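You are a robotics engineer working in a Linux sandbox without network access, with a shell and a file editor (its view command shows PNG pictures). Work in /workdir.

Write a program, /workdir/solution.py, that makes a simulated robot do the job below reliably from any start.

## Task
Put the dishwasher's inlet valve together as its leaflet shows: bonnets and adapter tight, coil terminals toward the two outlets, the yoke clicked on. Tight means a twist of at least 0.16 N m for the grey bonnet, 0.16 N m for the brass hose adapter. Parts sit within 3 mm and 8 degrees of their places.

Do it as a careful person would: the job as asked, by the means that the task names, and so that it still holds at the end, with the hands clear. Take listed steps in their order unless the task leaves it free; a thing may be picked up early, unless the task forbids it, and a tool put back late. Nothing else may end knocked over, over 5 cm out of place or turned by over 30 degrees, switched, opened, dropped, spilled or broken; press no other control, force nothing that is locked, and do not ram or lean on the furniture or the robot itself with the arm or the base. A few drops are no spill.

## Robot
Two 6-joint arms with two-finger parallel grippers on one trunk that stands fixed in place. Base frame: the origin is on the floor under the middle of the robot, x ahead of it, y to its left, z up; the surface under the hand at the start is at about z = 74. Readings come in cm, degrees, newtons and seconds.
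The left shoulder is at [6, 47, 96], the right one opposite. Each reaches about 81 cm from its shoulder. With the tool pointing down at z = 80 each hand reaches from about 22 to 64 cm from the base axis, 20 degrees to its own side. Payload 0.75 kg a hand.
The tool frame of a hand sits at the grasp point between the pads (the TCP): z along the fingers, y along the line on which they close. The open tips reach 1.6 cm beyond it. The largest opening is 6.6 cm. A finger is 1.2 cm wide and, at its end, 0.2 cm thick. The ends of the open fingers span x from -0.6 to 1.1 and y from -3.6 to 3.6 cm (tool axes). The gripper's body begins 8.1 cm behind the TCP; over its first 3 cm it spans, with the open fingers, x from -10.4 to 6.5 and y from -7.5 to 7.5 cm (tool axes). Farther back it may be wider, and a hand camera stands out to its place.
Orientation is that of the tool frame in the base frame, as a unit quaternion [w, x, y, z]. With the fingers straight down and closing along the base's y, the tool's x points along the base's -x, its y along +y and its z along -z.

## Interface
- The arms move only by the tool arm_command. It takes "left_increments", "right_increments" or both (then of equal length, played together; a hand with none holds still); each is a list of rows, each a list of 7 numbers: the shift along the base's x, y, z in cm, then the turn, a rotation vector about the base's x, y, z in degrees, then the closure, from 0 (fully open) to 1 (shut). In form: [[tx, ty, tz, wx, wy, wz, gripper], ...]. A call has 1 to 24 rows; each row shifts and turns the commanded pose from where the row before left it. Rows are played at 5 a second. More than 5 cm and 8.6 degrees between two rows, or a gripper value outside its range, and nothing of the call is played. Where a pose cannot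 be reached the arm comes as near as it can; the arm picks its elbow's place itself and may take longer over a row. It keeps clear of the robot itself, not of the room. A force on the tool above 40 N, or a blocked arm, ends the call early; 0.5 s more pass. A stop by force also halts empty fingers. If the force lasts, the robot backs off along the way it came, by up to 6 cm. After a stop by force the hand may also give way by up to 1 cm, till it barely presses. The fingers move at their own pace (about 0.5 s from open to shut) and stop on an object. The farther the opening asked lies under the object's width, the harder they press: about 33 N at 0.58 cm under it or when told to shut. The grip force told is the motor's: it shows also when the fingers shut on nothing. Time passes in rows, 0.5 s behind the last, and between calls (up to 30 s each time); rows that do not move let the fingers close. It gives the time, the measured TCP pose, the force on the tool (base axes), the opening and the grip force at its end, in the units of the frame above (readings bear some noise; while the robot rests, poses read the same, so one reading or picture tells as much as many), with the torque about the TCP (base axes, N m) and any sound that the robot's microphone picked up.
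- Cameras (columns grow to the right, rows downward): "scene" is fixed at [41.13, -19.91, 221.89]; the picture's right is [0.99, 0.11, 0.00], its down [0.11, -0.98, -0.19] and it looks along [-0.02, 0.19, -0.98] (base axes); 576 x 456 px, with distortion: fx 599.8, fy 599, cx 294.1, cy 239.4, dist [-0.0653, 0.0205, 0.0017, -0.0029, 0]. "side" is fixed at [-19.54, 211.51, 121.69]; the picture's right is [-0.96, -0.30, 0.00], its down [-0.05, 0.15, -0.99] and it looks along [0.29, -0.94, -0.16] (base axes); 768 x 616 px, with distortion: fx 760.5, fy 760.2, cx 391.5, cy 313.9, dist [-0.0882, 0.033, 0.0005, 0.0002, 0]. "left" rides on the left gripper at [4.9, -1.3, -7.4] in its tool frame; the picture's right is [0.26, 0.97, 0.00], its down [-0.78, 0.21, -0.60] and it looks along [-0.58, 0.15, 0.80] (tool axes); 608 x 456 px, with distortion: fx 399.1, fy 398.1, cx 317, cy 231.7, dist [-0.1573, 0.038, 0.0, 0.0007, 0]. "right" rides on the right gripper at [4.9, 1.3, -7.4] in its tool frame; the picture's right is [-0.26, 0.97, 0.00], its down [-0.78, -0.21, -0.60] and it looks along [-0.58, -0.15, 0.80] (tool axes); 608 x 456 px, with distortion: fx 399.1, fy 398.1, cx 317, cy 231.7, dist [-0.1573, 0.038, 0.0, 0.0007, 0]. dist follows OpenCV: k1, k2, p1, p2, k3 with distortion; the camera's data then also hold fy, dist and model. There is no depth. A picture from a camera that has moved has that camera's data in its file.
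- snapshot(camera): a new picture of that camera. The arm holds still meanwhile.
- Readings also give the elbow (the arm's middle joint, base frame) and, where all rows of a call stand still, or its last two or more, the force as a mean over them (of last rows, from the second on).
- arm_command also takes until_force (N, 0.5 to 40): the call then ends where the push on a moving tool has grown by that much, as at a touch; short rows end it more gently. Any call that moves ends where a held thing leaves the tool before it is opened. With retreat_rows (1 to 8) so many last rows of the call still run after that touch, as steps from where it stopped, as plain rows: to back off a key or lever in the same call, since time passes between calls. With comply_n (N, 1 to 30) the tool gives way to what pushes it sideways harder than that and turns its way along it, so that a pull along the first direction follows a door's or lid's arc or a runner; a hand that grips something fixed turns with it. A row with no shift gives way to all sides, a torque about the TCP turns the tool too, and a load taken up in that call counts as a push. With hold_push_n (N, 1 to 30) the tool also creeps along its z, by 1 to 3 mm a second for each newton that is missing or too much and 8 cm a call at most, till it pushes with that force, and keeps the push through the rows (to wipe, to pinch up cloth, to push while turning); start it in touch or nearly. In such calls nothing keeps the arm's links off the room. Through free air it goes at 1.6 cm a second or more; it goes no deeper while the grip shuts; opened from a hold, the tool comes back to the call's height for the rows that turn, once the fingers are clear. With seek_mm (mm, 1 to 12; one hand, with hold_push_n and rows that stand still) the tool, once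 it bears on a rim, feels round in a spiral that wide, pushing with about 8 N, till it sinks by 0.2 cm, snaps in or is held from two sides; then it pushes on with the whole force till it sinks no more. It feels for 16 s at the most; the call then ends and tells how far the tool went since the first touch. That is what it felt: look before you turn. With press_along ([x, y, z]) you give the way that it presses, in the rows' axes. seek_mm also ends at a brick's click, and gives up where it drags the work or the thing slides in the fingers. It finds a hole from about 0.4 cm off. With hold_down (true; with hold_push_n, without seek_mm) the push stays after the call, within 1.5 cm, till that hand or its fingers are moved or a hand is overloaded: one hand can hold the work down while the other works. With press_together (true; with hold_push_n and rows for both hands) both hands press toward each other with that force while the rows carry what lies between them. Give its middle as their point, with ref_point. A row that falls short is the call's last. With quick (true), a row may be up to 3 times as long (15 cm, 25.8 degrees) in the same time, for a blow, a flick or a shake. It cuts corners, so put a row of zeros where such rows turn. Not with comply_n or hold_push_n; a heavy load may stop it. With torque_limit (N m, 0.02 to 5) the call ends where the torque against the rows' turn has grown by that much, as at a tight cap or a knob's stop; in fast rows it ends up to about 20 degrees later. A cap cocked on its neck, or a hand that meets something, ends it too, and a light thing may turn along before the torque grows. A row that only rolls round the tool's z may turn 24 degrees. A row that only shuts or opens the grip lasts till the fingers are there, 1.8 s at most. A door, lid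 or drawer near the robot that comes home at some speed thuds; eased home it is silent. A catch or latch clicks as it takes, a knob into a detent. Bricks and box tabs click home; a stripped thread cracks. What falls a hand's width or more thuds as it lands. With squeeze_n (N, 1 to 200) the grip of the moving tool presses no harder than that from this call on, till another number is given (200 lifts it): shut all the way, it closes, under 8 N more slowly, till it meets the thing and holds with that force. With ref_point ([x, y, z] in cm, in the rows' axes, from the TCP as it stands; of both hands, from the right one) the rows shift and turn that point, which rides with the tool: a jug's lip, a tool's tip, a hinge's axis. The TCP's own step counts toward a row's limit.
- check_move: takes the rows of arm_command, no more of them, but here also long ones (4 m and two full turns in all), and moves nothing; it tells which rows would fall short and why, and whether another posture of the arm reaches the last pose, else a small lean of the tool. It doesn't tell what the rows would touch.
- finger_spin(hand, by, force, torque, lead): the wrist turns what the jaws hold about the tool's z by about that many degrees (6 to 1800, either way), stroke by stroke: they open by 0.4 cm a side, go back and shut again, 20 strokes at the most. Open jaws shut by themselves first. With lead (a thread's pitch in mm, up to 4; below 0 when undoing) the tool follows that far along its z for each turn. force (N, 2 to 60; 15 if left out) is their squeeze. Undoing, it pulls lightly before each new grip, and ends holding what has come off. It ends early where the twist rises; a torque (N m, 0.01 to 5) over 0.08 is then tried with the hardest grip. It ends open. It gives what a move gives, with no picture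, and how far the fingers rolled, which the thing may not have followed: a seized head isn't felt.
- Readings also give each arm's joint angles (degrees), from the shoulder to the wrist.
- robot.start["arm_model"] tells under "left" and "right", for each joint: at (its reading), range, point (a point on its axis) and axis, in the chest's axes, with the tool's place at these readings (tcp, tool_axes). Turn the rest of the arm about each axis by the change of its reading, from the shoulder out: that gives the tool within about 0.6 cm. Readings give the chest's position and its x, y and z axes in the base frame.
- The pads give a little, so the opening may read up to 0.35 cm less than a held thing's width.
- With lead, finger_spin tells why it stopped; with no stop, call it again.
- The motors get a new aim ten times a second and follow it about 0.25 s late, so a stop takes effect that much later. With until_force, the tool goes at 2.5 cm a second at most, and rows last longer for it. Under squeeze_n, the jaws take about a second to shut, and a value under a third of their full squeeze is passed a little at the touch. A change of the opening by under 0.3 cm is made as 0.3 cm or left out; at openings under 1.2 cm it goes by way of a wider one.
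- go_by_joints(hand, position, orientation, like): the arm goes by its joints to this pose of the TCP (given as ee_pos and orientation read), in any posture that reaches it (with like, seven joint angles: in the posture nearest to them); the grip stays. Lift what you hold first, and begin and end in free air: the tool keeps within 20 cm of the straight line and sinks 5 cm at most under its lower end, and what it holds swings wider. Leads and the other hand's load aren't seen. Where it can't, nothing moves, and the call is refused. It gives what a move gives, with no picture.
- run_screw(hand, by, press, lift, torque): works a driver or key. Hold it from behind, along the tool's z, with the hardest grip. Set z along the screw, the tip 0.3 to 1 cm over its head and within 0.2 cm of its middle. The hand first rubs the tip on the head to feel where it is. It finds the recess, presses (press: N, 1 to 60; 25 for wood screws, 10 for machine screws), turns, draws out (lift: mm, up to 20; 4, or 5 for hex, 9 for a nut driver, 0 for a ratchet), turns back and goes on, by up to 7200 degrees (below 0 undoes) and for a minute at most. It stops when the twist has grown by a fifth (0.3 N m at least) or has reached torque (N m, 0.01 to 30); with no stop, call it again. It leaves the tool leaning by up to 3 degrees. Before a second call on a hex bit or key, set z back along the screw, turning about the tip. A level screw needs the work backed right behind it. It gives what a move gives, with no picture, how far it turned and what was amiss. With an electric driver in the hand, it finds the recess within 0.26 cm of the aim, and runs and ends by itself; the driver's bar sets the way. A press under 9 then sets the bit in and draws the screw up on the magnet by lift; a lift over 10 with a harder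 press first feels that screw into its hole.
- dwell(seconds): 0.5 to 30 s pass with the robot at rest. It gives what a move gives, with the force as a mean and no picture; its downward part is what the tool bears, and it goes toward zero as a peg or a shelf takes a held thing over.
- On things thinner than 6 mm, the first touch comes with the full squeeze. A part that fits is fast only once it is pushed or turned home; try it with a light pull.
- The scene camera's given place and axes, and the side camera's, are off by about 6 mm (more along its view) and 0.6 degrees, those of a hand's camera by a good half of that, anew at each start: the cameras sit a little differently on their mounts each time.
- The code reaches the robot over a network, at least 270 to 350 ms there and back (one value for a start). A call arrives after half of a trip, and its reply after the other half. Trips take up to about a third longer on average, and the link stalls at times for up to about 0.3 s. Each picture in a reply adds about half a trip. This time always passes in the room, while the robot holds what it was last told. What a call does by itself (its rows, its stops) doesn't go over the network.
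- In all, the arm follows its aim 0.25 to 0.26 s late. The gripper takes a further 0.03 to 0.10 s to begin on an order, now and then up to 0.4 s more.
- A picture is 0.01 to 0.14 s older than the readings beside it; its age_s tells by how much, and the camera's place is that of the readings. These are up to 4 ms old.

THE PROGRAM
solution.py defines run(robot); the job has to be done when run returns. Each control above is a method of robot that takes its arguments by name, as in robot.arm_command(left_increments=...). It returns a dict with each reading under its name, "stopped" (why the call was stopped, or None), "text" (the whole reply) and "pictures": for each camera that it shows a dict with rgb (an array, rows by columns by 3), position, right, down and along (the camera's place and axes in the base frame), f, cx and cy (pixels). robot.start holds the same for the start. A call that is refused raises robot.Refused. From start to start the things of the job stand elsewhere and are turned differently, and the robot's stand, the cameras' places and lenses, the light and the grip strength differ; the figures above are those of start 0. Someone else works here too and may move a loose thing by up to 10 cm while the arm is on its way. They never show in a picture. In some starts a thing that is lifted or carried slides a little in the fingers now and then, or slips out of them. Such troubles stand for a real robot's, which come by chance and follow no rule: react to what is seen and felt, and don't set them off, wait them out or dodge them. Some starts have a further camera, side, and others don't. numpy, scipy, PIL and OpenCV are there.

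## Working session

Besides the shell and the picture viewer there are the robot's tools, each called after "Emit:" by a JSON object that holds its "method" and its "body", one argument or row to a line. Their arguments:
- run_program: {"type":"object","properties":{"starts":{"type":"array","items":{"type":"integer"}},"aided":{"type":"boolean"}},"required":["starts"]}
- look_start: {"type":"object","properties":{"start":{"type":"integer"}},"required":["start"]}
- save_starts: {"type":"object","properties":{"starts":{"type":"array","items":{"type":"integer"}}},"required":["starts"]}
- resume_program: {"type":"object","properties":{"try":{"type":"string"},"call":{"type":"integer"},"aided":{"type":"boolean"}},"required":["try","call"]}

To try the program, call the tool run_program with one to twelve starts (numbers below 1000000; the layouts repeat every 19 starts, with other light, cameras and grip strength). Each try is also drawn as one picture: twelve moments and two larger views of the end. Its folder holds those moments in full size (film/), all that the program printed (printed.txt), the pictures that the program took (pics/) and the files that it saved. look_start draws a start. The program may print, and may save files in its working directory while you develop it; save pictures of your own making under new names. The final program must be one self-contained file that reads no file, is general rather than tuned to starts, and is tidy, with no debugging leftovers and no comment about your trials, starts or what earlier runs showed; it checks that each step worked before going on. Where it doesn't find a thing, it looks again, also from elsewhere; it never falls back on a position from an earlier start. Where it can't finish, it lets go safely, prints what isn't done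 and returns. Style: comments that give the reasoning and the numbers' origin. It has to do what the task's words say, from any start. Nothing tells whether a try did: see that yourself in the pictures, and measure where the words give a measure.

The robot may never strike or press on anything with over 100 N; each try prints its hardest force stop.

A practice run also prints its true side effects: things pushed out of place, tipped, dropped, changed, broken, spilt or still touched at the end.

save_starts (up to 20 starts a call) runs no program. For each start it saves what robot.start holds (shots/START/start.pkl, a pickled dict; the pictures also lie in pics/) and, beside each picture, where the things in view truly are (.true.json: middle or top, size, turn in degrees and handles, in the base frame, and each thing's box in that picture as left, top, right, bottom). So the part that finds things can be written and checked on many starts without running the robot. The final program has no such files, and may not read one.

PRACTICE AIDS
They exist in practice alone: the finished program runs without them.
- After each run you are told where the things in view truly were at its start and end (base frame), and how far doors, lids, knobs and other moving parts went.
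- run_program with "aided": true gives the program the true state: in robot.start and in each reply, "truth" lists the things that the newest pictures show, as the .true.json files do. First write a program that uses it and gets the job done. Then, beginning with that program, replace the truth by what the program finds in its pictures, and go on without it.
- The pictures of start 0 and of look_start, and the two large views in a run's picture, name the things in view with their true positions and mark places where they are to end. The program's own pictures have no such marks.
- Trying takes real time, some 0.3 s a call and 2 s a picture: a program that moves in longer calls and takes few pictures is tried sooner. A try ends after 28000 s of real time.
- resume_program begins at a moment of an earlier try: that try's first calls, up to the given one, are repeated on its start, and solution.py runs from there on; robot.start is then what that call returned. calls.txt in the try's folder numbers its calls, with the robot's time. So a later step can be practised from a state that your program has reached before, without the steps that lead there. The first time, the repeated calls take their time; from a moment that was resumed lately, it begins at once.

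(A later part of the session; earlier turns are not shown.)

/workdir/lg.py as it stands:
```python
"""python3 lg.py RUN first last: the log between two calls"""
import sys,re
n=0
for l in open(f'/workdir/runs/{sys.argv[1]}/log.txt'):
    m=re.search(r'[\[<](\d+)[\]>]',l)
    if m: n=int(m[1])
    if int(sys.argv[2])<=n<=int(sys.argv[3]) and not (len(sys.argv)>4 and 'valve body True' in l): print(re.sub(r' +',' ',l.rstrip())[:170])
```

Emit:
{"method": "run_program", "body": {
  "starts": [44,45,46,48,56,57,58,59,60,61,62,63],
  "aided": true
}}

```text
start 44: the program ran to its end; ended at 2718 s after 903 calls; force stops 0; side effects: none; picture: runs/050_start44/film.png
truly, at the start (base frame, cm): inlet valve body middle [54.7, 2.6, 76.5], turned 2.0 degrees; red diaphragm middle [59.0, 17.7, 74.8], turned 56.0 degrees; steel plunger middle [55.0, 37.6, 76.0], turned 25.0 degrees; blue coil middle [30.5, -12.8, 75.5], turned 110.0 degrees; red diaphragm middle [57.6, 32.4, 74.8], turned 16.0 degrees; steel plunger middle [43.8, 12.8, 76.0], turned -105.0 degrees; orange coil middle [40.3, 1.1, 75.5], turned 15.0 degrees; green flow restrictor middle [39.2, 21.3, 74.6], turned 78.0 degrees; yellow strainer middle [34.8, 20.8, 75.0], turned 87.0 degrees; grey bonnet middle [32.3, 6.0, 75.7], turned 5.0 degrees; grey bonnet middle [43.9, 33.3, 75.7], turned -97.0 degrees; black yoke middle [58.5, -12.6, 75.0], turned 140.0 degrees; brass hose adapter middle [52.6, 15.8, 75.9], turned 3.0 degrees; brown starter box inner wall middle [41.1, -21.8, 74.1], turned to 0.0 degrees (shut 90.0, open 0.0); brown starter box right front ear middle [29.7, -26.7, 74.1], turned to -0.0 degrees (shut 90.0, open 0.0); brown starter box wall top middle [41.1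, -24.3, 74.1], turned to -0.0 degrees (shut 90.0, open 0.0)
truly, at the end (base frame, cm): inlet valve body middle [40.4, -8.3, 76.5], turned 11.0 degrees; red diaphragm middle [43.6, -9.1, 77.6], turned -10.0 degrees; steel plunger middle [37.7, -10.2, 79.6], turned -83.0 degrees; blue coil middle [37.9, -11.0, 80.1], turned 11.0 degrees; red diaphragm middle [37.7, -10.2, 77.6], turned -69.0 degrees; steel plunger middle [43.5, -9.1, 79.6], turned -59.0 degrees; orange coil middle [43.8, -9.8, 80.1], turned 11.0 degrees; green flow restrictor middle [39.6, -4.3, 77.2], turned -36.0 degrees; yellow strainer middle [39.6, -4.3, 78.9], turned -31.0 degrees; grey bonnet middle [37.7, -10.2, 79.6], turned -145.0 degrees; grey bonnet middle [43.6, -9.1, 79.6], turned -129.0 degrees; black yoke middle [40.6, -9.6, 82.6], turned -169.0 degrees; brass hose adapter middle [39.6, -4.3, 79.9], turned 114.0 degrees; brown starter box right lid wing middle [30.7, -54.9, 74.1], turned to 0.0 degrees (shut 90.0, open 0.0); brown starter box right back ear middle [29.7, -45.7, 74.1], turned to 0.0 degrees (shut 90.0, open 0.0); brown starter box lid middle [41.1, -54.7, 74.1], turned to -0.0 degrees (shut 90.0, open 0.0)
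truly, parts that move: brown starter box inner wall turns from 90 (shut) to 0 (open) degrees: 0 at the start, 0 to 0 on the way, 0 at the end; brown starter box right front ear turns from 90 (shut) to 0 (open) degrees: -0 at the start, -0 to -0 on the way, -0 at the end; brown starter box wall top turns from 90 (shut) to 0 (open) degrees: -0 at the start, -0 to -0 on the way, -0 at the end; brown starter box right back ear turns from 90 (shut) to 0 (open) degrees: 0 at the start, 0 to 0 on the way, 0 at the end; brown starter box right lid wing turns from 90 (shut) to 0 (open) degrees: 0 at the start, 0 to 0 on the way, 0 at the end; brown starter box back wall turns from 90 (shut) to 0 (open) degrees: -0 at the start, -0 to -0 on the way, -0 at the end; brown starter box lid turns from 90 (shut) to 0 (open) degrees: -0 at the start, -0 to -0 on the way, -0 at the end; brown starter box right side turns from 90 (shut) to 0 (open) degrees: 0 at the start, 0 to 0 on the way, 0 at the end
[903] The valve is put together.
calls 903 pics 218 t 2718.2 cpu 104 MB 251

start 45: the program ran to its end; ended at 2623 s after 869 calls; force stops 0; side effects: none; picture: runs/050_start45/film.png
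truly, at the start (base frame, cm): inlet valve body middle [46.9, 18.8, 76.5], turned -92.0 degrees; red diaphragm middle [43.4, -12.9, 74.8], turned 170.0 degrees; steel plunger middle [31.0, 9.5, 76.0], turned -69.0 degrees; blue coil middle [32.9, 3.5, 75.5], turned -91.0 degrees; red diaphragm middle [28.0, 26.9, 74.8], turned 22.0 degrees; steel plunger middle [32.8, 19.9, 76.0], turned 16.0 degrees; orange coil middle [31.7, -10.6, 75.5], turned 153.0 degrees; green flow restrictor middle [46.6, 9.4, 74.6], turned 71.0 degrees; yellow strainer middle [42.7, 5.2, 75.0], turned 175.0 degrees; grey bonnet middle [62.8, 16.0, 75.7], turned -93.0 degrees; grey bonnet middle [43.4, 32.9, 75.7], turned -82.0 degrees; black yoke middle [58.4, 6.1, 75.0], turned -85.0 degrees; brass hose adapter middle [60.4, -3.6, 75.9], turned 60.0 degrees; plunger block middle [35.2, 28.4, 74.8], turned -127.0 degrees; brown starter box right front ear middle [29.7, -26.6, 74.1], turned to -0.0 degrees (shut 90.0, open 0.0); brown starter box inner wall middle [41.1, -21.8, 74.1], turned to 0.0 degrees (shut 90.0, open 0.0)
truly, at the end (base frame, cm): inlet valve body middle [46.9, 17.9, 76.5], turned -96.0 degrees; red diaphragm middle [45.2, 15.1, 77.6], turned -111.0 degrees; steel plunger middle [45.9, 21.1, 79.6], turned -53.0 degrees; blue coil middle [45.1, 21.1, 80.1], turned -95.0 degrees; red diaphragm middle [45.9, 21.1, 77.6], turned 25.0 degrees; steel plunger middle [45.2, 15.1, 79.6], turned 18.0 degrees; orange coil middle [44.4, 15.2, 80.1], turned -100.0 degrees; green flow restrictor middle [50.9, 17.5, 77.2], turned 89.0 degrees; yellow strainer middle [50.9, 17.5, 78.9], turned -171.0 degrees; grey bonnet middle [45.2, 15.1, 79.6], turned 45.0 degrees; grey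 bonnet middle [45.9, 21.0, 79.6], turned -19.0 degrees; black yoke middle [45.5, 18.1, 82.6], turned -96.0 degrees; brass hose adapter middle [50.9, 17.5, 79.9], turned -101.0 degrees; brown starter box right lid wing middle [30.7, -54.9, 74.1], turned to 0.0 degrees (shut 90.0, open 0.0); brown starter box right back ear middle [29.7, -45.7, 74.1], turned to 0.0 degrees (shut 90.0, open 0.0); brown starter box lid middle [41.1, -54.6, 74.1], turned to -0.0 degrees (shut 90.0, open 0.0)
truly, parts that move: brown starter box right front ear turns from 90 (shut) to 0 (open) degrees: -0 at the start, -0 to -0 on the way, -0 at the end; brown starter box inner wall turns from 90 (shut) to 0 (open) degrees: 0 at the start, 0 to 0 on the way, 0 at the end; brown starter box right back ear turns from 90 (shut) to 0 (open) degrees: 0 at the start, 0 to 0 on the way, 0 at the end; brown starter box right lid wing turns from 90 (shut) to 0 (open) degrees: 0 at the start, 0 to 0 on the way, 0 at the end; brown starter box back wall turns from 90 (shut) to 0 (open) degrees: -0 at the start, -0 to -0 on the way, -0 at the end; brown starter box wall top turns from 90 (shut) to 0 (open) degrees: -0 at the start, -0 to -0 on the way, -0 at the end; brown starter box front wall turns from 90 (shut) to 0 (open) degrees: -0 at the start, -0 to -0 on the way, -0 at the end; brown starter box right side turns from 90 (shut) to 0 (open) degrees: 0 at the start, 0 to 0 on the way, 0 at the end
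[814] Setback: the orange coil isn't where it should be.
[869] The valve is put together.
calls 869 pics 203 t 2622.5 cpu 83 MB 251

start 46: the program ran to its end; ended at 2654 s after 872 calls; force stops 0; side effects: none; picture: runs/050_start46/film.png
truly, at the start (base frame, cm): inlet valve body middle [51.2, 8.7, 76.5], turned 4.0 degrees; red diaphragm middle [60.6, 31.8, 74.8], turned 97.0 degrees; steel plunger middle [33.9, 27.2, 76.0], turned -24.0 degrees; blue coil middle [35.7, -16.5, 75.5], turned -55.0 degrees; red diaphragm middle [48.8, 19.7, 74.8], turned -27.0 degrees; steel plunger middle [28.1, 14.6, 76.0], turned 43.0 degrees; orange coil middle [53.4, -10.5, 75.5], turned 126.0 degrees; green flow restrictor middle [38.6, 17.1, 74.6], turned -140.0 degrees; yellow strainer middle [38.7, -10.7, 75.0], turned 111.0 degrees; grey bonnet middle [58.6, 24.9, 75.7], turned 97.0 degrees; grey bonnet middle [50.8, 27.1, 75.7], turned -161.0 degrees; black yoke middle [54.6, -18.8, 75.0], turned -30.0 degrees; brass hose adapter middle [38.6, -5.5, 75.9], turned 14.0 degrees; brown starter box inner wall middle [41.1, -26.8, 74.1], turned to 0.0 degrees (shut 90.0, open 0.0); brown starter box wall top middle [41.1, -29.3, 74.1], turned to -0.0 degrees (shut 90.0, open 0.0); brown starter box front wall middle [41.1, -31.9, 74.1], turned to -0.0 degrees (shut 90.0, open 0.0)
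truly, at the end (base frame, cm): inlet valve body middle [37.0, 6.1, 76.5], turned -1.0 degrees; steel plunger middle [40.0, 4.7, 79.6], turned -47.0 degrees; blue coil middle [33.8, 4.0, 80.1], turned -2.0 degrees; red diaphragm middle [34.0, 4.7, 77.6], turned -61.0 degrees; steel plunger middle [34.0, 4.8, 79.6], turned 23.0 degrees; orange coil middle [40.0, 3.8, 80.1], turned -1.0 degrees; green flow restrictor middle [37.0, 10.1, 77.2], turned -164.0 degrees; yellow strainer middle [37.1, 10.1, 78.9], turned -96.0 degrees; grey bonnet middle [39.9, 4.6, 79.6], turned 106.0 degrees; grey bonnet middle [33.9, 4.8, 79.6], turned 85.0 degrees; black yoke middle [36.9, 4.7, 82.6], turned -1.0 degrees; brass hose adapter middle [37.1, 10.1, 79.9], turned 172.0 degrees; brown starter box right back ear middle [29.7, -50.7, 74.1], turned to 0.0 degrees (shut 90.0, open 0.0); brown starter box right side middle [29.7, -41.3, 74.1], turned to 0.0 degrees (shut 90.0, open 0.0); brown starter box back wall middle [41.1, -50.8, 74.1], turned to -0.0 degrees (shut 90.0, open 0.0); brown starter box right lid wing middle [30.7, -59.9, 74.1], turned to 0.0 degrees (shut 90.0, open 0.0)
truly, parts that move: brown starter box inner wall turns from 90 (shut) to 0 (open) degrees: 0 at the start, 0 to 0 on the way, 0 at the end; brown starter box wall top turns from 90 (shut) to 0 (open) degrees: -0 at the start, -0 to -0 on the way, -0 at the end; brown starter box front wall turns from 90 (shut) to 0 (open) degrees: -0 at the start, -0 to -0 on the way, -0 at the end; brown starter box right back ear turns from 90 (shut) to 0 (open) degrees: 0 at the start, 0 to 0 on the way, 0 at the end; brown starter box right side turns from 90 (shut) to 0 (open) degrees: 0 at the start, 0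 to 0 on the way, 0 at the end; brown starter box back wall turns from 90 (shut) to 0 (open) degrees: -0 at the start, -0 to -0 on the way, -0 at the end; brown starter box right front ear turns from 90 (shut) to 0 (open) degrees: -0 at the start, -0 to -0 on the way, -0 at the end; brown starter box left front ear turns from 90 (shut) to 0 (open) degrees: -0 at the start, -0 to -0 on the way, -0 at the end
[164] Setback: the strainer isn't where it should be.
[872] The valve is put together.
calls 872 pics 201 t 2654.2 cpu 76 MB 261

start 48: the program ran to its end; ended at 2646 s after 894 calls; force stops 0; side effects: none; picture: runs/050_start48/film.png
truly, at the start (base frame, cm): inlet valve body middle [43.7, 18.4, 76.5], turned -93.0 degrees; red diaphragm middle [51.7, 1.9, 74.8], turned 60.0 degrees; steel plunger middle [55.6, 6.1, 76.0], turned 74.0 degrees; blue coil middle [31.9, -13.9, 75.5], turned -100.0 degrees; red diaphragm middle [32.0, 20.3, 74.8], turned 101.0 degrees; steel plunger middle [27.9, 26.9, 76.0], turned -25.0 degrees; orange coil middle [32.1, -1.7, 75.5], turned -63.0 degrees; green flow restrictor middle [33.8, 13.6, 74.6], turned -18.0 degrees; yellow strainer middle [38.3, 0.4, 75.0], turned -166.0 degrees; grey bonnet middle [55.1, 17.6, 75.7], turned 123.0 degrees; grey bonnet middle [56.3, 32.6, 75.7], turned 80.0 degrees; black yoke middle [53.4, -13.4, 75.0], turned -163.0 degrees; brass hose adapter middle [45.8, 3.2, 75.9], turned -98.0 degrees; plunger block middle [46.9, 33.8, 74.8], turned -118.0 degrees; brown starter box inner wall middle [41.1, -21.8, 74.1], turned to 0.0 degrees (shut 90.0, open 0.0); brown starter box right front ear middle [29.7, -26.7, 74.1], turned to -0.0 degrees (shut 90.0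, open 0.0)
truly, at the end (base frame, cm): inlet valve body middle [45.0, 17.8, 76.5], turned -95.0 degrees; red diaphragm middle [43.4, 15.0, 77.6], turned 71.0 degrees; steel plunger middle [43.3, 15.0, 79.6], turned 76.0 degrees; blue coil middle [43.2, 21.0, 80.1], turned -94.0 degrees; red diaphragm middle [43.8, 21.0, 77.6], turned 111.0 degrees; steel plunger middle [43.8, 20.9, 79.6], turned -19.0 degrees; orange coil middle [42.7, 15.0, 80.1], turned -95.0 degrees; green flow restrictor middle [49.0, 17.5, 77.2], turned 61.0 degrees; yellow strainer middle [49.0, 17.5, 78.9], turned -141.0 degrees; grey bonnet middle [43.4, 14.9, 79.6], turned -32.0 degrees; grey bonnet middle [43.9, 20.9, 79.6], turned 100.0 degrees; black yoke middle [43.6, 17.9, 82.6], turned 85.0 degrees; brass hose adapter middle [49.0, 17.5, 79.9], turned 75.0 degrees; brown starter box right lid wing middle [30.7, -54.9, 74.1], turned to 0.0 degrees (shut 90.0, open 0.0); brown starter box right back ear middle [29.7, -45.7, 74.1], turned to 0.0 degrees (shut 90.0, open 0.0); brown starter box lid middle [41.1, -54.7, 74.1], turned to -0.0 degrees (shut 90.0, open 0.0)
truly, parts that move: brown starter box inner wall turns from 90 (shut) to 0 (open) degrees: 0 at the start, 0 to 0 on the way, 0 at the end; brown starter box right front ear turns from 90 (shut) to 0 (open) degrees: -0 at the start, -0 to -0 on the way, -0 at the end; brown starter box right back ear turns from 90 (shut) to 0 (open) degrees: 0 at the start, 0 to 0 on the way, 0 at the end; brown starter box right lid wing turns from 90 (shut) to 0 (open) degrees: 0 at the start, 0 to 0 on the way, 0 at the end; brown starter box back wall turns from 90 (shut) to 0 (open) degrees: -0 at the start, -0 to -0 on the way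, -0 at the end; brown starter box wall top turns from 90 (shut) to 0 (open) degrees: -0 at the start, -0 to -0 on the way, -0 at the end; brown starter box front wall turns from 90 (shut) to 0 (open) degrees: -0 at the start, -0 to -0 on the way, -0 at the end; brown starter box right side turns from 90 (shut) to 0 (open) degrees: 0 at the start, 0 to 0 on the way, 0 at the end
[137] Setback: the restrictor doesn't sit well.
[198] Setback: the adapter slipped out of the fingers.
[586] Setback: the fingers didn't close squarely on the bonnet.
[894] The valve is put together.
calls 894 pics 217 t 2645.8 cpu 94 MB 250

start 56: the program ran to its end; ended at 3173 s after 1025 calls; force stops 0; side effects: none; picture: runs/050_start56/film.png
truly, at the start (base frame, cm): inlet valve body middle [45.2, 14.0, 76.5], turned -90.0 degrees; red diaphragm middle [53.0, 36.2, 74.8], turned -5.0 degrees; steel plunger middle [29.8, 31.7, 76.0], turned 168.0 degrees; blue coil middle [41.3, -2.6, 75.5], turned 100.0 degrees; red diaphragm middle [34.7, 10.6, 74.8], turned -118.0 degrees; steel plunger middle [45.7, 23.5, 76.0], turned -141.0 degrees; orange coil middle [28.4, 18.3, 75.5], turned 159.0 degrees; green flow restrictor middle [53.3, -7.3, 74.6], turned -69.0 degrees; yellow strainer middle [27.8, 9.0, 75.0], turned -100.0 degrees; grey bonnet middle [58.4, 14.6, 75.7], turned 37.0 degrees; grey bonnet middle [51.1, 25.9, 75.7], turned 120.0 degrees; black yoke middle [32.6, -8.3, 75.0], turned 54.0 degrees; brass hose adapter middle [33.5, -16.8, 75.9], turned 170.0 degrees; plunger block middle [42.5, 31.5, 74.8], turned -95.0 degrees; brown starter box right front ear middle [29.7, -26.6, 74.1], turned to -0.0 degrees (shut 90.0, open 0.0); brown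 starter box inner wall middle [41.1, -21.8, 74.1], turned to 0.0 degrees (shut 90.0, open 0.0)
truly, at the end (base frame, cm): inlet valve body middle [45.6, 14.3, 76.5], turned -95.0 degrees; red diaphragm middle [44.0, 11.5, 77.6], turned -42.0 degrees; steel plunger middle [44.0, 11.5, 79.6], turned 156.0 degrees; blue coil middle [43.8, 17.5, 80.1], turned -95.0 degrees; red diaphragm middle [44.6, 17.4, 77.6], turned -102.0 degrees; steel plunger middle [44.5, 17.4, 79.6], turned -152.0 degrees; orange coil middle [43.2, 11.5, 80.1], turned -95.0 degrees; green flow restrictor middle [49.6, 14.0, 77.2], turned -32.0 degrees; yellow strainer middle [49.6, 14.0, 78.9], turned -78.0 degrees; grey bonnet middle [44.0, 11.4, 79.6], turned -40.0 degrees; grey bonnet middle [44.5, 17.4, 79.6], turned -134.0 degrees; black yoke middle [44.3, 14.4, 82.6], turned -95.0 degrees; brass hose adapter middle [49.6, 14.0, 79.9], turned -15.0 degrees; brown starter box right lid wing middle [30.7, -54.9, 74.1], turned to 0.0 degrees (shut 90.0, open 0.0); brown starter box right back ear middle [29.7, -45.7, 74.1], turned to 0.0 degrees (shut 90.0, open 0.0); brown starter box lid middle [41.1, -54.6, 74.1], turned to -0.0 degrees (shut 90.0, open 0.0)
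truly, parts that move: brown starter box right front ear turns from 90 (shut) to 0 (open) degrees: -0 at the start, -0 to -0 on the way, -0 at the end; brown starter box inner wall turns from 90 (shut) to 0 (open) degrees: 0 at the start, 0 to 0 on the way, 0 at the end; brown starter box right back ear turns from 90 (shut) to 0 (open) degrees: 0 at the start, 0 to 0 on the way, 0 at the end; brown starter box right lid wing turns from 90 (shut) to 0 (open) degrees: 0 at the start, 0 to 0 on the way, 0 at the end; brown starter box back wall turns from 90 (shut) to 0 (open) degrees: -0 at the start, -0 to -0 on the way, -0 at the end; brown starter box wall top turns from 90 (shut) to 0 (open) degrees: -0 at the start, -0 to -0 on the way, -0 at the end; brown starter box front wall turns from 90 (shut) to 0 (open) degrees: -0 at the start, -0 to -0 on the way, -0 at the end; brown starter box right side turns from 90 (shut) to 0 (open) degrees: 0 at the start, 0 to 0 on the way, 0 at the end
[745] Setback: the fingers didn't close squarely on the bonnet.
[1025] The valve is put together.
calls 1025 pics 240 t 3173.0 cpu 82 MB 250

start 57: the program ran to its end; ended at 2452 s after 833 calls; force stops 0; side effects: none; picture: runs/050_start57/film.png
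truly, at the start (base frame, cm): inlet valve body middle [40.6, 12.3, 76.5], turned -89.0 degrees; red diaphragm middle [31.3, 17.3, 74.8], turned 175.0 degrees; steel plunger middle [28.5, 31.7, 76.0], turned 86.0 degrees; blue coil middle [35.7, -5.3, 75.5], turned -98.0 degrees; red diaphragm middle [24.3, 15.8, 74.8], turned 96.0 degrees; steel plunger middle [29.3, -5.3, 76.0], turned 122.0 degrees; orange coil middle [44.0, 23.2, 75.5], turned -178.0 degrees; green flow restrictor middle [50.4, 14.1, 74.6], turned -44.0 degrees; yellow strainer middle [53.4, 3.7, 75.0], turned 19.0 degrees; grey bonnet middle [55.0, 20.3, 75.7], turned -84.0 degrees; grey bonnet middle [50.5, 29.5, 75.7], turned 150.0 degrees; black yoke middle [44.6, -14.8, 75.0], turned -29.0 degrees; brass hose adapter middle [28.1, 4.6, 75.9], turned 35.0 degrees; plunger block middle [37.5, 28.8, 74.8], turned -95.0 degrees; brown starter box inner wall middle [36.1, -26.8, 74.1], turned to 0.0 degrees (shut 90.0, open 0.0); brown starter box wall top middle [36.1, -29.3, 74.1], turned to -0.0 degrees (shut 90.0, open 0.0)
truly, at the end (base frame, cm): inlet valve body middle [41.5, 12.2, 76.5], turned -93.0 degrees; red diaphragm middle [40.3, 15.3, 77.6], turned 170.0 degrees; steel plunger middle [40.3, 15.4, 79.6], turned 67.0 degrees; blue coil middle [39.7, 15.3, 80.1], turned -92.0 degrees; red diaphragm middle [40.0, 9.3, 77.6], turned -126.0 degrees; steel plunger middle [40.0, 9.4, 79.6], turned 146.0 degrees; orange coil middle [39.2, 9.3, 80.1], turned -93.0 degrees; green flow restrictor middle [45.6, 12.1, 77.2], turned -54.0 degrees; yellow strainer middle [45.6, 12.0, 78.9], turned 14.0 degrees; grey bonnet middle [40.0, 9.3, 79.6], turned -135.0 degrees; grey bonnet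 middle [40.3, 15.3, 79.6], turned -165.0 degrees; black yoke middle [40.1, 12.3, 82.6], turned 87.0 degrees; brass hose adapter middle [45.5, 12.0, 79.9], turned -147.0 degrees; brown starter box back wall middle [36.1, -50.8, 74.1], turned to -0.0 degrees (shut 90.0, open 0.0); brown starter box right back ear middle [24.7, -50.7, 74.1], turned to 0.0 degrees (shut 90.0, open 0.0); brown starter box middle [36.1, -41.3, 74.1], turned -180.0 degrees
truly, parts that move: brown starter box inner wall turns from 90 (shut) to 0 (open) degrees: 0 at the start, 0 to 0 on the way, 0 at the end; brown starter box wall top turns from 90 (shut) to 0 (open) degrees: -0 at the start, -0 to -0 on the way, -0 at the end; brown starter box front wall turns from 90 (shut) to 0 (open) degrees: -0 at the start, -0 to -0 on the way, -0 at the end; brown starter box back wall turns from 90 (shut) to 0 (open) degrees: -0 at the start, -0 to -0 on the way, -0 at the end; brown starter box right back ear turns from 90 (shut) to 0 (open) degrees: 0 at the start, 0 to 0 on the way, 0 at the end; brown starter box right front ear turns from 90 (shut) to 0 (open) degrees: -0 at the start, -0 to -0 on the way, -0 at the end; brown starter box left front ear turns from 90 (shut) to 0 (open) degrees: -0 at the start, -0 to -0 on the way, -0 at the end
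[600] Setback: the bonnet didn't enter its seat.
[833] The valve is put together.
calls 833 pics 212 t 2452.3 cpu 81 MB 251

start 58: the program ran to its end; ended at 2529 s after 832 calls; force stops 0; side effects: none; picture: runs/050_start58/film.png
truly, at the start (base frame, cm): inlet valve body middle [45.2, 4.0, 76.5], turned -90.0 degrees; red diaphragm middle [36.8, 15.9, 74.8], turned 122.0 degrees; steel plunger middle [47.2, 28.7, 76.0], turned -24.0 degrees; blue coil middle [50.6, -23.0, 75.5], turned -48.0 degrees; red diaphragm middle [56.0, -0.1, 74.8], turned -59.0 degrees; steel plunger middle [41.3, 15.7, 76.0], turned 27.0 degrees; orange coil middle [40.8, -8.3, 75.5], turned 179.0 degrees; green flow restrictor middle [55.1, 7.6, 74.6], turned 70.0 degrees; yellow strainer middle [48.8, 13.6, 75.0], turned 41.0 degrees; grey bonnet middle [48.8, -10.3, 75.7], turned 103.0 degrees; grey bonnet middle [28.7, 12.7, 75.7], turned 83.0 degrees; black yoke middle [32.2, -7.8, 75.0], turned -32.0 degrees; brass hose adapter middle [55.4, -13.6, 75.9], turned 1.0 degrees; brown starter box inner wall middle [41.1, -31.8, 74.1], turned to 0.0 degrees (shut 90.0, open 0.0); brown starter box wall top middle [41.1, -34.3, 74.1], turned to -0.0 degrees (shut 90.0, open 0.0); brown starter box front wall middle [41.1, -36.9, 74.1], turned to -0.0 degrees (shut 90.0, open 0.0)
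truly, at the end (base frame, cm): inlet valve body middle [33.4, 5.1, 76.5], turned -95.0 degrees; red diaphragm middle [32.2, 8.3, 77.6], turned 93.0 degrees; steel plunger middle [32.3, 8.2, 79.6], turned -59.0 degrees; blue coil middle [31.5, 8.3, 80.1], turned -93.0 degrees; red diaphragm middle [31.7, 2.3, 77.6], turned 33.0 degrees; steel plunger middle [31.8, 2.3, 79.6], turned -6.0 degrees; orange coil middle [31.0, 2.3, 80.1], turned -95.0 degrees; green flow restrictor middle [37.5, 4.8, 77.2], turned 55.0 degrees; yellow strainer middle [37.4, 4.8, 78.9], turned 22.0 degrees; grey bonnet middle [31.8, 2.2, 79.6], turned -60.0 degrees; grey bonnet middle [32.3, 8.2, 79.6], turned -11.0 degrees; black yoke middle [32.0, 5.2, 82.6], turned -95.0 degrees; brass hose adapter middle [37.4, 4.8, 79.9], turned 170.0 degrees; brown starter box right side middle [29.7, -46.3, 74.1], turned to 0.0 degrees (shut 90.0, open 0.0); brown starter box right back ear middle [29.7, -55.7, 74.1], turned to 0.0 degrees (shut 90.0, open 0.0); brown starter box middle [41.1, -46.3, 74.1], turned -180.0 degrees
truly, parts that move: brown starter box inner wall turns from 90 (shut) to 0 (open) degrees: 0 at the start, 0 to 0 on the way, 0 at the end; brown starter box wall top turns from 90 (shut) to 0 (open) degrees: -0 at the start, -0 to -0 on the way, -0 at the end; brown starter box front wall turns from 90 (shut) to 0 (open) degrees: -0 at the start, -0 to -0 on the way, -0 at the end; brown starter box right side turns from 90 (shut) to 0 (open) degrees: 0 at the start, 0 to 0 on the way, 0 at the end; brown starter box right back ear turns from 90 (shut) to 0 (open) degrees: 0 at the start, 0 to 0 on the way, 0 at the end; brown starter box right front ear turns from 90 (shut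) to 0 (open) degrees: -0 at the start, -0 to -0 on the way, -0 at the end; brown starter box left front ear turns from 90 (shut) to 0 (open) degrees: -0 at the start, -0 to -0 on the way, -0 at the end
[832] The valve is put together.
calls 832 pics 197 t 2528.6 cpu 81 MB 250

start 59: the program ran to its end; ended at 2304 s after 789 calls; force stops 0; side effects: none; picture: runs/050_start59/film.png
truly, at the start (base frame, cm): inlet valve body middle [50.3, 14.9, 76.5], turned 78.0 degrees; red diaphragm middle [38.6, 20.5, 74.8], turned -162.0 degrees; steel plunger middle [61.0, 28.5, 76.0], turned -94.0 degrees; blue coil middle [34.4, 13.6, 75.5], turned -118.0 degrees; red diaphragm middle [36.6, 37.5, 74.8], turned 154.0 degrees; steel plunger middle [49.6, 37.3, 76.0], turned 98.0 degrees; orange coil middle [55.7, -0.2, 75.5], turned -82.0 degrees; green flow restrictor middle [62.2, 3.9, 74.6], turned -119.0 degrees; yellow strainer middle [29.5, -13.1, 75.0], turned -140.0 degrees; grey bonnet middle [27.8, 37.9, 75.7], turned 166.0 degrees; grey bonnet middle [49.2, 31.1, 75.7], turned 98.0 degrees; black yoke middle [48.7, -0.2, 75.0], turned 105.0 degrees; brass hose adapter middle [28.0, -5.0, 75.9], turned 102.0 degrees; brown starter box inner wall middle [41.1, -16.8, 74.1], turned to 0.0 degrees (shut 90.0, open 0.0); brown starter box wall top middle [41.1, -19.3, 74.1], turned to -0.0 degrees (shut 90.0, open 0.0); brown starter box right front ear middle [29.7, -21.6, 74.1], turned to -0.0 degrees (shut 90.0, open 0.0)
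truly, at the end (base frame, cm): inlet valve body middle [48.2, 17.3, 76.5], turned 73.0 degrees; red diaphragm middle [48.6, 14.0, 77.6], turned 173.0 degrees; steel plunger middle [50.3, 19.8, 79.6], turned -74.0 degrees; blue coil middle [49.2, 13.8, 80.1], turned 74.0 degrees; red diaphragm middle [50.3, 19.7, 77.6], turned 137.0 degrees; steel plunger middle [48.5, 14.1, 79.6], turned 59.0 degrees; orange coil middle [51.1, 19.6, 80.1], turned 74.0 degrees; green flow restrictor middle [44.2, 18.5, 77.2], turned -10.0 degrees; grey bonnet middle [50.3, 19.7, 79.6], turned 35.0 degrees; grey bonnet middle [48.6, 14.0, 79.6], turned 33.0 degrees; black yoke middle [49.5, 16.9, 82.6], turned -107.0 degrees; brass hose adapter middle [44.3, 18.4, 79.9], turned -88.0 degrees; brown starter box right lid wing middle [30.7, -49.9, 74.1], turned to 0.0 degrees (shut 90.0, open 0.0); brown starter box lid middle [41.1, -49.6, 74.1], turned to -0.0 degrees (shut 90.0, open 0.0); brown starter box right back ear middle [29.7, -40.7, 74.1], turned to 0.0 degrees (shut 90.0, open 0.0); brown starter box lid flap middle [41.1, -58.1, 74.1], turned to 0.0 degrees (shut 90.0, open 0.0)
truly, parts that move: brown starter box inner wall turns from 90 (shut) to 0 (open) degrees: 0 at the start, 0 to 0 on the way, 0 at the end; brown starter box wall top turns from 90 (shut) to 0 (open) degrees: -0 at the start, -0 to -0 on the way, -0 at the end; brown starter box right front ear turns from 90 (shut) to 0 (open) degrees: -0 at the start, -0 to -0 on the way, -0 at the end; brown starter box right lid wing turns from 90 (shut) to 0 (open) degrees: 0 at the start, 0 to 0 on the way, 0 at the end; brown starter box lid turns from 90 (shut) to 0 (open) degrees: -0 at the start, -0 to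 -0 on the way, -0 at the end; brown starter box right back ear turns from 90 (shut) to 0 (open) degrees: 0 at the start, 0 to 0 on the way, 0 at the end; brown starter box front wall turns from 90 (shut) to 0 (open) degrees: -0 at the start, -0 to -0 on the way, -0 at the end; brown starter box left front ear turns from 90 (shut) to 0 (open) degrees: -0 at the start, -0 to -0 on the way, -0 at the end
[789] The valve is put together.
calls 789 pics 190 t 2303.8 cpu 79 MB 287

start 60: the program ran to its end; ended at 3063 s after 1027 calls; force stops 1, the hardest at 40 N; side effects: none; picture: runs/050_start60/film.png
truly, at the start (base frame, cm): inlet valve body middle [46.3, 6.8, 76.5], turned 89.0 degrees; red diaphragm middle [38.1, 23.7, 74.8], turned -150.0 degrees; steel plunger middle [63.4, 6.6, 76.0], turned 51.0 degrees; blue coil middle [40.4, -10.1, 75.5], turned 43.0 degrees; red diaphragm middle [33.6, 2.8, 74.8], turned 174.0 degrees; steel plunger middle [59.8, 5.7, 76.0], turned 88.0 degrees; orange coil middle [35.5, -19.3, 75.5], turned -175.0 degrees; green flow restrictor middle [50.0, -23.6, 74.6], turned -147.0 degrees; yellow strainer middle [53.5, -11.3, 75.0], turned 115.0 degrees; grey bonnet middle [59.4, 12.8, 75.7], turned -154.0 degrees; grey bonnet middle [57.3, 24.5, 75.7], turned -21.0 degrees; black yoke middle [57.8, -3.6, 75.0], turned 169.0 degrees; brass hose adapter middle [56.8, -18.9, 75.9], turned -20.0 degrees; brown starter box inner wall middle [46.1, -31.8, 74.1], turned to 0.0 degrees (shut 90.0, open 0.0); brown starter box right front ear middle [34.7, -36.7, 74.1], turned to -0.0 degrees (shut 90.0, open 0.0); brown starter box wall top middle [46.1, -34.3, 74.1], turned to -0.0 degrees (shut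 90.0, open 0.0)
truly, at the end (base frame, cm): inlet valve body middle [39.8, 7.5, 76.5], turned 71.0 degrees; red diaphragm middle [40.1, 4.1, 77.6], turned -169.0 degrees; steel plunger middle [42.0, 9.8, 79.6], turned 69.0 degrees; blue coil middle [63.4, 6.5, 75.5], turned 174.0 degrees; red diaphragm middle [42.0, 9.8, 77.6], turned 175.0 degrees; steel plunger middle [40.1, 4.2, 79.6], turned 95.0 degrees; orange coil middle [42.8, 9.6, 80.1], turned 71.0 degrees; green flow restrictor middle [36.0, 8.8, 77.2], turned -156.0 degrees; yellow strainer middle [36.0, 8.7, 78.9], turned 135.0 degrees; grey bonnet middle [40.1, 4.2, 79.6], turned -133.0 degrees; grey bonnet middle [42.0, 9.9, 79.6], turned -97.0 degrees; black yoke middle [41.1, 7.0, 82.6], turned 71.0 degrees; brass hose adapter middle [36.0, 8.8, 79.9], turned 169.0 degrees; brown starter box right side middle [34.7, -46.3, 74.1], turned to 0.0 degrees (shut 90.0, open 0.0); brown starter box right back ear middle [34.7, -55.7, 74.1], turned to 0.0 degrees (shut 90.0, open 0.0); brown starter box right front ear middle [34.7, -36.7, 74.1], turned to -0.0 degrees (shut 90.0, open 0.0)
truly, parts that move: brown starter box inner wall turns from 90 (shut) to 0 (open) degrees: 0 at the start, 0 to 0 on the way, 0 at the end; brown starter box right front ear turns from 90 (shut) to 0 (open) degrees: -0 at the start, -0 to -0 on the way, -0 at the end; brown starter box wall top turns from 90 (shut) to 0 (open) degrees: -0 at the start, -0 to -0 on the way, -0 at the end; brown starter box right side turns from 90 (shut) to 0 (open) degrees: 0 at the start, 0 to 0 on the way, 0 at the end; brown starter box right back ear turns from 90 (shut) to 0 (open) degrees: 0 at the start, 0 to 0 on the way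, 0 at the end; brown starter box left front ear turns from 90 (shut) to 0 (open) degrees: -0 at the start, -0 to -0 on the way, -0 at the end; brown starter box front wall turns from 90 (shut) to 0 (open) degrees: -0 at the start, -0 to -0 on the way, -0 at the end
[110] Setback: the diaphragm isn't where it should be.
[478] Setback: the plunger slipped out of the fingers.
[1007] Setback: the yoke didn't click.
[1027] The valve is put together.
calls 1027 pics 239 t 3063.2 cpu 84 MB 278

start 61: the program ran to its end; ended at 2864 s after 952 calls; force stops 1, the hardest at 40 N; side effects: none; picture: runs/050_start61/film.png
truly, at the start (base frame, cm): inlet valve body middle [52.7, 10.1, 76.5], turned -95.0 degrees; red diaphragm middle [51.7, 20.7, 74.8], turned 11.0 degrees; steel plunger middle [33.8, 28.2, 76.0], turned 27.0 degrees; blue coil middle [56.5, -15.6, 75.5], turned -25.0 degrees; red diaphragm middle [56.6, 28.9, 74.8], turned -91.0 degrees; steel plunger middle [39.8, 11.8, 76.0], turned 93.0 degrees; orange coil middle [39.3, 4.5, 75.5], turned -175.0 degrees; green flow restrictor middle [56.0, 21.2, 74.6], turned -123.0 degrees; yellow strainer middle [38.9, 20.8, 75.0], turned -61.0 degrees; grey bonnet middle [29.0, 3.2, 75.7], turned -85.0 degrees; grey bonnet middle [50.6, 29.9, 75.7], turned -18.0 degrees; black yoke middle [39.9, -12.7, 75.0], turned -143.0 degrees; brass hose adapter middle [48.9, -0.7, 75.9], turned 119.0 degrees; brown starter box inner wall middle [41.1, -26.8, 74.1], turned to 0.0 degrees (shut 90.0, open 0.0); brown starter box wall top middle [41.1, -29.3, 74.1], turned to -0.0 degrees (shut 90.0, open 0.0); brown starter box right front ear middle [29.7, -31.7, 74.1], turned to -0.0 degrees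 (shut 90.0, open 0.0)
truly, at the end (base frame, cm): inlet valve body middle [39.0, 11.4, 76.5], turned -82.0 degrees; red diaphragm middle [37.3, 14.2, 77.6], turned -13.0 degrees; steel plunger middle [38.1, 8.3, 79.6], turned 0.0 degrees; blue coil middle [36.5, 14.1, 80.1], turned -81.0 degrees; red diaphragm middle [38.1, 8.3, 77.6], turned -123.0 degrees; steel plunger middle [37.2, 14.2, 79.6], turned 82.0 degrees; orange coil middle [37.3, 8.2, 80.1], turned -81.0 degrees; yellow strainer middle [43.0, 12.0, 78.9], turned -71.0 degrees; grey bonnet middle [37.3, 14.2, 79.6], turned 112.0 degrees; grey bonnet middle [38.1, 8.2, 79.6], turned -118.0 degrees; black yoke middle [37.7, 11.2, 82.6], turned 98.0 degrees; brass hose adapter middle [43.0, 12.0, 79.9], turned -62.0 degrees; brown starter box right back ear middle [29.7, -50.7, 74.1], turned to 0.0 degrees (shut 90.0, open 0.0); brown starter box back wall middle [41.1, -50.8, 74.1], turned to -0.0 degrees (shut 90.0, open 0.0); brown starter box right side middle [29.7, -41.3, 74.1], turned to 0.0 degrees (shut 90.0, open 0.0); brown starter box right lid wing middle [30.7, -59.9, 74.1], turned to 0.0 degrees (shut 90.0, open 0.0)
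truly, parts that move: brown starter box inner wall turns from 90 (shut) to 0 (open) degrees: 0 at the start, 0 to 0 on the way, 0 at the end; brown starter box wall top turns from 90 (shut) to 0 (open) degrees: -0 at the start, -0 to -0 on the way, -0 at the end; brown starter box right front ear turns from 90 (shut) to 0 (open) degrees: -0 at the start, -0 to -0 on the way, -0 at the end; brown starter box right back ear turns from 90 (shut) to 0 (open) degrees: 0 at the start, 0 to 0 on the way, 0 at the end; brown starter box back wall turns from 90 (shut) to 0 (open) degrees: -0 at the start, -0 to -0 on the way, -0 at the end; brown starter box right lid wing turns from 90 (shut) to 0 (open) degrees: 0 at the start, 0 to 0 on the way, 0 at the end; brown starter box front wall turns from 90 (shut) to 0 (open) degrees: -0 at the start, -0 to -0 on the way, -0 at the end; brown starter box left front ear turns from 90 (shut) to 0 (open) degrees: -0 at the start, -0 to -0 on the way, -0 at the end
[845] Setback: the yoke isn't where it should be.
[952] The valve is put together.
calls 952 pics 231 t 2864.1 cpu 94 MB 262

start 62: the program ran to its end; ended at 2554 s after 825 calls; force stops 0; side effects: none; picture: runs/050_start62/film.png
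truly, at the start (base frame, cm): inlet valve body middle [40.2, 9.0, 76.5], turned -90.0 degrees; red diaphragm middle [51.8, -2.4, 74.8], turned -133.0 degrees; steel plunger middle [40.7, 18.1, 76.0], turned 82.0 degrees; blue coil middle [44.6, -14.3, 75.5], turned -74.0 degrees; red diaphragm middle [25.6, 10.4, 74.8], turned 74.0 degrees; steel plunger middle [30.4, -1.8, 76.0], turned 32.0 degrees; orange coil middle [50.4, 19.6, 75.5], turned 75.0 degrees; green flow restrictor middle [34.8, 20.5, 74.6], turned 121.0 degrees; yellow strainer middle [33.9, -10.5, 75.0], turned 36.0 degrees; grey bonnet middle [38.8, -2.8, 75.7], turned 0.0 degrees; grey bonnet middle [27.0, 16.4, 75.7], turned -60.0 degrees; black yoke middle [31.0, -16.7, 75.0], turned 167.0 degrees; brass hose adapter middle [27.7, 2.5, 75.9], turned -101.0 degrees; brown starter box inner wall middle [36.1, -26.8, 74.1], turned to 0.0 degrees (shut 90.0, open 0.0); brown starter box wall top middle [36.1, -29.3, 74.1], turned to -0.0 degrees (shut 90.0, open 0.0); brown starter box front wall middle [36.1, -31.9, 74.1], turned to -0.0 degrees (shut 90.0, open 0.0)
truly, at the end (base frame, cm): inlet valve body middle [40.8, 8.8, 76.5], turned -94.0 degrees; red diaphragm middle [39.3, 5.9, 77.6], turned -116.0 degrees; steel plunger middle [39.7, 11.8, 79.6], turned 78.0 degrees; blue coil middle [39.0, 11.9, 80.1], turned -94.0 degrees; red diaphragm middle [39.7, 11.8, 77.6], turned -161.0 degrees; steel plunger middle [39.3, 5.9, 79.6], turned 51.0 degrees; orange coil middle [38.6, 5.9, 80.1], turned -95.0 degrees; green flow restrictor middle [44.9, 8.4, 77.2], turned 102.0 degrees; yellow strainer middle [44.9, 8.4, 78.9], turned 57.0 degrees; grey bonnet middle [39.3, 5.9, 79.6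], turned 52.0 degrees; grey bonnet middle [39.7, 11.9, 79.6], turned -154.0 degrees; black yoke middle [39.5, 8.9, 82.6], turned 86.0 degrees; brass hose adapter middle [44.9, 8.5, 79.9], turned -175.0 degrees; brown starter box back wall middle [36.1, -50.8, 74.1], turned to -0.0 degrees (shut 90.0, open 0.0); brown starter box right back ear middle [24.7, -50.7, 74.1], turned to 0.0 degrees (shut 90.0, open 0.0); brown starter box middle [36.1, -41.3, 74.1], turned -180.0 degrees
truly, parts that move: brown starter box inner wall turns from 90 (shut) to 0 (open) degrees: 0 at the start, 0 to 0 on the way, 0 at the end; brown starter box wall top turns from 90 (shut) to 0 (open) degrees: -0 at the start, -0 to -0 on the way, -0 at the end; brown starter box front wall turns from 90 (shut) to 0 (open) degrees: -0 at the start, -0 to -0 on the way, -0 at the end; brown starter box back wall turns from 90 (shut) to 0 (open) degrees: -0 at the start, -0 to -0 on the way, -0 at the end; brown starter box right back ear turns from 90 (shut) to 0 (open) degrees: 0 at the start, 0 to 0 on the way, 0 at the end; brown starter box right front ear turns from 90 (shut) to 0 (open) degrees: -0 at the start, -0 to -0 on the way, -0 at the end; brown starter box left front ear turns from 90 (shut) to 0 (open) degrees: -0 at the start, -0 to -0 on the way, -0 at the end; brown starter box lid turns from 90 (shut) to 0 (open) degrees: -0 at the start, -0 to -0 on the way, -0 at the end
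[825] The valve is put together.
calls 825 pics 198 t 2553.6 cpu 103 MB 256

start 63: the program ran to its end; ended at 3447 s after 1154 calls; force stops 0; side effects: none; picture: runs/050_start63/film.png
truly, at the start (base frame, cm): inlet valve body middle [54.7, 2.6, 76.5], turned 2.0 degrees; red diaphragm middle [59.0, 17.7, 74.8], turned 56.0 degrees; steel plunger middle [55.0, 37.6, 76.0], turned 25.0 degrees; blue coil middle [30.5, -12.8, 75.5], turned 110.0 degrees; red diaphragm middle [57.6, 32.4, 74.8], turned 16.0 degrees; steel plunger middle [43.8, 12.8, 76.0], turned -105.0 degrees; orange coil middle [40.3, 1.1, 75.5], turned 15.0 degrees; green flow restrictor middle [39.2, 21.3, 74.6], turned 78.0 degrees; yellow strainer middle [34.8, 20.8, 75.0], turned 87.0 degrees; grey bonnet middle [32.3, 6.0, 75.7], turned 5.0 degrees; grey bonnet middle [43.9, 33.3, 75.7], turned -97.0 degrees; black yoke middle [58.5, -12.6, 75.0], turned 140.0 degrees; brass hose adapter middle [52.6, 15.8, 75.9], turned 3.0 degrees; plunger block middle [35.9, 28.7, 74.8], turned -109.0 degrees; brown starter box inner wall middle [41.1, -21.8, 74.1], turned to 0.0 degrees (shut 90.0, open 0.0); brown starter box right front ear middle [29.7, -26.7, 74.1], turned to -0.0 degrees (shut 90.0, open 0.0)
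truly, at the end (base frame, cm): inlet valve body middle [39.9, -12.0, 76.5], turned 93.0 degrees; red diaphragm middle [41.2, -9.0, 77.6], turned 14.0 degrees; steel plunger middle [41.5, -14.9, 79.6], turned -103.0 degrees; blue coil middle [30.5, -12.8, 75.5], turned 110.0 degrees; red diaphragm middle [41.4, -14.9, 77.6], turned -80.0 degrees; steel plunger middle [41.8, -22.1, 74.9], turned -151.0 degrees; orange coil middle [40.3, 1.1, 75.5], turned 15.0 degrees; green flow restrictor middle [35.9, -12.2, 77.2], turned -108.0 degrees; yellow strainer middle [36.0, -12.2, 78.9], turned -95.0 degrees; grey bonnet middle [32.3, 6.0, 75.7], turned 5.0 degrees; grey bonnet middle [43.9, 33.3, 75.7], turned -97.0 degrees; black yoke middle [58.5, -12.6, 75.0], turned 140.0 degrees; brass hose adapter middle [35.9, -12.2, 79.9], turned 112.0 degrees; brown starter box right back ear middle [29.7, -45.7, 74.2], turned to 0.0 degrees (shut 90.0, open 0.0); brown starter box right lid wing middle [30.7, -55.0, 74.1], turned to 0.0 degrees (shut 90.0, open 0.0); brown starter box back wall middle [41.1, -45.8, 74.1], turned to -0.0 degrees (shut 90.0, open 0.0)
truly, parts that move: brown starter box inner wall turns from 90 (shut) to 0 (open) degrees: 0 at the start, 0 to 0 on the way, -0 at the end; brown starter box right front ear turns from 90 (shut) to 0 (open) degrees: -0 at the start, -0 to -0 on the way, 0 at the end; brown starter box wall top turns from 90 (shut) to 0 (open) degrees: -0 at the start, -0 to -0 on the way, -0 at the end; brown starter box right back ear turns from 90 (shut) to 0 (open) degrees: 0 at the start, 0 to 0 on the way, 0 at the end; brown starter box right lid wing turns from 90 (shut) to 0 (open) degrees: 0 at the start, 0 to 0 on the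 way, 0 at the end; brown starter box back wall turns from 90 (shut) to 0 (open) degrees: -0 at the start, -0 to -0 on the way, -0 at the end; brown starter box front wall turns from 90 (shut) to 0 (open) degrees: -0 at the start, -0 to -0 on the way, 0 at the end; brown starter box right side turns from 90 (shut) to 0 (open) degrees: 0 at the start, 0 to 0 on the way, -0 at the end
[478] Setback: the plunger doesn't sit well.
[481] Setback: the plunger isn't where it should be.
[734] Setback: the plunger is nowhere to be seen.
[947] Setback: the plunger is nowhere to be seen.
[1153] Setback: the plunger is nowhere to be seen.
[1154] Not done: plunger, bonnet, bonnet, blue coil, orange coil, yoke
calls 1154 pics 395 t 3447.2 cpu 326 MB 306
```

```bash
cd /workdir; grep -n "done \|Setback\|blue coil" runs/050_start60/log.txt | sed -n '/done bonnet/,$p' | cut -c1-190 | head -60
```

```text
452:== [698] t=2084 done bonnet [-2.99  0.01  2.55] true [-3.06  0.01  5.6 ] t0 y155 body[39.0, 8.4] 75.0
562:== [852] t=2544 done bonnet [3.02 0.01 2.55] true [2.98 0.02 5.6 ] t0 y-169 body[39.2, 8.6] 74.0
563: [852] to grip blue coil left at [ 40.89 -10.45  75.5 ] tilt 30 pitch 30
564:  [856] blue coil True s0.77v0.98 d [-0.1 -0.   0.1] err[ 4.7 -3.4  0.1] tilt 0/0
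566:  [862] blue coil True s0.75v1.02 d [-0.  0.  0.] err[ 4.7 -3.4  0.1] tilt 0/0
569: [864] gripped blue coil left tilt 31 pitch 30 w 3.53/3.62 at [39.72 -9.32 76.88] q [-61.  57.  59.  11.  35. 157.]
570:  [866] blue coil True s0.72v1.03 d [-0.3  0.4  0. ] err[ 4.2 -2.7 -0.3] tilt 1/0
573:  [868] blue coil True s0.69v1.03 d [-0.2  0.   0. ] err[ 4.1 -3.3  1.1] tilt 1/1
576:  [874] blue coil True s0.67v1.03 d [-0.3  0.2 -2.2] err[ 3.6 -3.7  1.7] tilt 2/1
579:  [877] blue coil True s0.68v1.05 d [ 0.1  0.1 -0. ] err[ 3.4 -3.7  1.8] tilt 1/3
584:  [883] blue coil True s0.44v1.05 s0.33v1.00 d [ 0.9  0.4 -1.2] err[-233.4  -15.8   44.6] tilt 1/180
585:== [883] t=2640 done blue coil [-2.94 -0.01  4.51] true [  5.9  -22.85   1.5 ] t180 y103 body[38.6, 8.8] 71.0
629:== [946] t=2819 done orange coil [2.97 0.05 4.67] true [ 2.93 -0.71  6.1 ] t0 y-1 body[38.6, 8.8] 71.0
671:!! [1007] Setback: the yoke didn't click.
687:== [1026] t=3058 done yoke [ 0.01 -0.01  7.77] true [-0.05 -0.04  8.6 ] t0 y0 body[39.8, 7.5] 71.0
```

```bash
cd /workdir && python3 lg.py 050_start63 452 500 | cut -c1-190 | head -70
```

```text
 [452] aimed [ 0.1 -0.5 1.2]
 [453] valve body True s0.75v1.42 d [ 0. -0.1 0. ] err[-2.5 0.3 -0.2] tilt 0/0
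 [453] plunger True s0.62v1.00 s0.69v0.99 s0.70v0.90 d [-0. 0. 0.4] err[-2.6 -1.1 7.7] tilt 1/13
 [458] aimed [ 0.2 -0.1 1.3]
 [459] valve body True s0.77v1.39 d [-0.8 -1.7 -0. ] err[-2.4 -0.4 -0.2] tilt 0/0
 [459] plunger True s0.58v1.00 s0.55v1.01 s0.60v0.93 d [-0.3 0.6 1.7] err[-3. 0.7 8.1] tilt 4/19
 [464] aimed [0. 1.4 2.6]
 [465] valve body True s0.23v1.72 s0.68v2.11 d [-1.1 -8.5 0. ] err[-2.5 0.1 -0.2] tilt 0/0
 [465] plunger True s0.47v1.00 s0.64v0.99 s0.66v1.00 d [ 0. -0.1 0.3] err[-2.9 0.5 4.8] tilt 1/41
 [467] aimed [-0.5 -0.1 -0.5]
 [468] valve body True s0.78v1.53 d [-0. 0.1 -0. ] err[-2.5 0.2 -0.2] tilt 0/0
 [468] plunger True s0.46v1.00 s0.54v0.98 s0.55v0.99 d [ 0. 0. -0.4] err[-3. 0.1 4.3] tilt 1/40
 [469] bear 0.58 F [ 0.6 -2. 3.9]
 [470] down 1.3 [ 0.1 -2.3 -5. ] F [ 3.4 0.6 -1.1] true [-4.3 -0.53 4.7 ] t40 y-167 body[39.9, -12.0] 93.0
 [470] inserted [-3.23 -0. 3.15] true [-4.3 -0.53 4.7 ] t40 y-167 body[39.9, -12.0] 93.0
 [473] valve body True s0.17v2.30 s0.73v2.05 d [-5.4 9.5 0. ] err[-1.9 -0.3 -0.2] tilt 0/0
 [473] plunger True s0.48v0.92 s0.60v0.97 d [ 4.2 -2.9 -1.7] err[-1.7 68.7 45.3] tilt 5/90
 [476] valve body True s0.76v1.78 d [-0.3 0. -0.1] err[-1.9 -0.5 -0.2] tilt 0/0
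 [476] plunger True s0.16v0.86 s0.48v0.87 d [-1.9 4. -6.5] err[-3.7 72.7 38.7] tilt 9/90
 [478] valve body True s0.80v2.23 d [-0. 0. 0.] err[-1.9 -0.5 -0.2] tilt 0/0
 [478] plunger False s0.36v0.96 s0.38v0.92 d [0. 0. 0.] err[-3.7 72.6 38.7] tilt 9/90
!! [478] Setback: the plunger doesn't sit well.
 [478] to grip plunger right at [ 41.43 -14.83 78.77] tilt 9 pitch 0
 [481] valve body True s0.77v1.72 d [ 0. -0. -0.] err[-1.9 -0.5 -0.2] tilt 0/0
 [481] plunger False s0.26v0.88 s0.36v0.93 d [0. 0. 0.] err[-3.7 72.7 38.7] tilt 9/90
!! [481] Setback: the plunger isn't where it should be.
 [481] to relocate plunger [ 41.43 -14.83 78.77]
 [489] valve body True s0.80v2.87 d [ 0. 0. -0.] err[-1.9 -0.5 -0.2] tilt 0/0
 [489] valve body True s0.82v2.72 d [ 0. -0. -0.] err[-1.9 -0.5 -0.2] tilt 0/0
 [489] valve body True s0.84v2.82 d [-0. -0. 0.] err[-1.9 -0.5 -0.2] tilt 0/0
 [496] find plunger False [ 41.43 -14.83 78.77] err[-3.7 72.7 38.7] tilt 9/90
 [496] VALVE search plunger False 0.12 true [-10.19 -0.02 0.9 ] t90 y116 body[39.9, -12.0] 93.0
```

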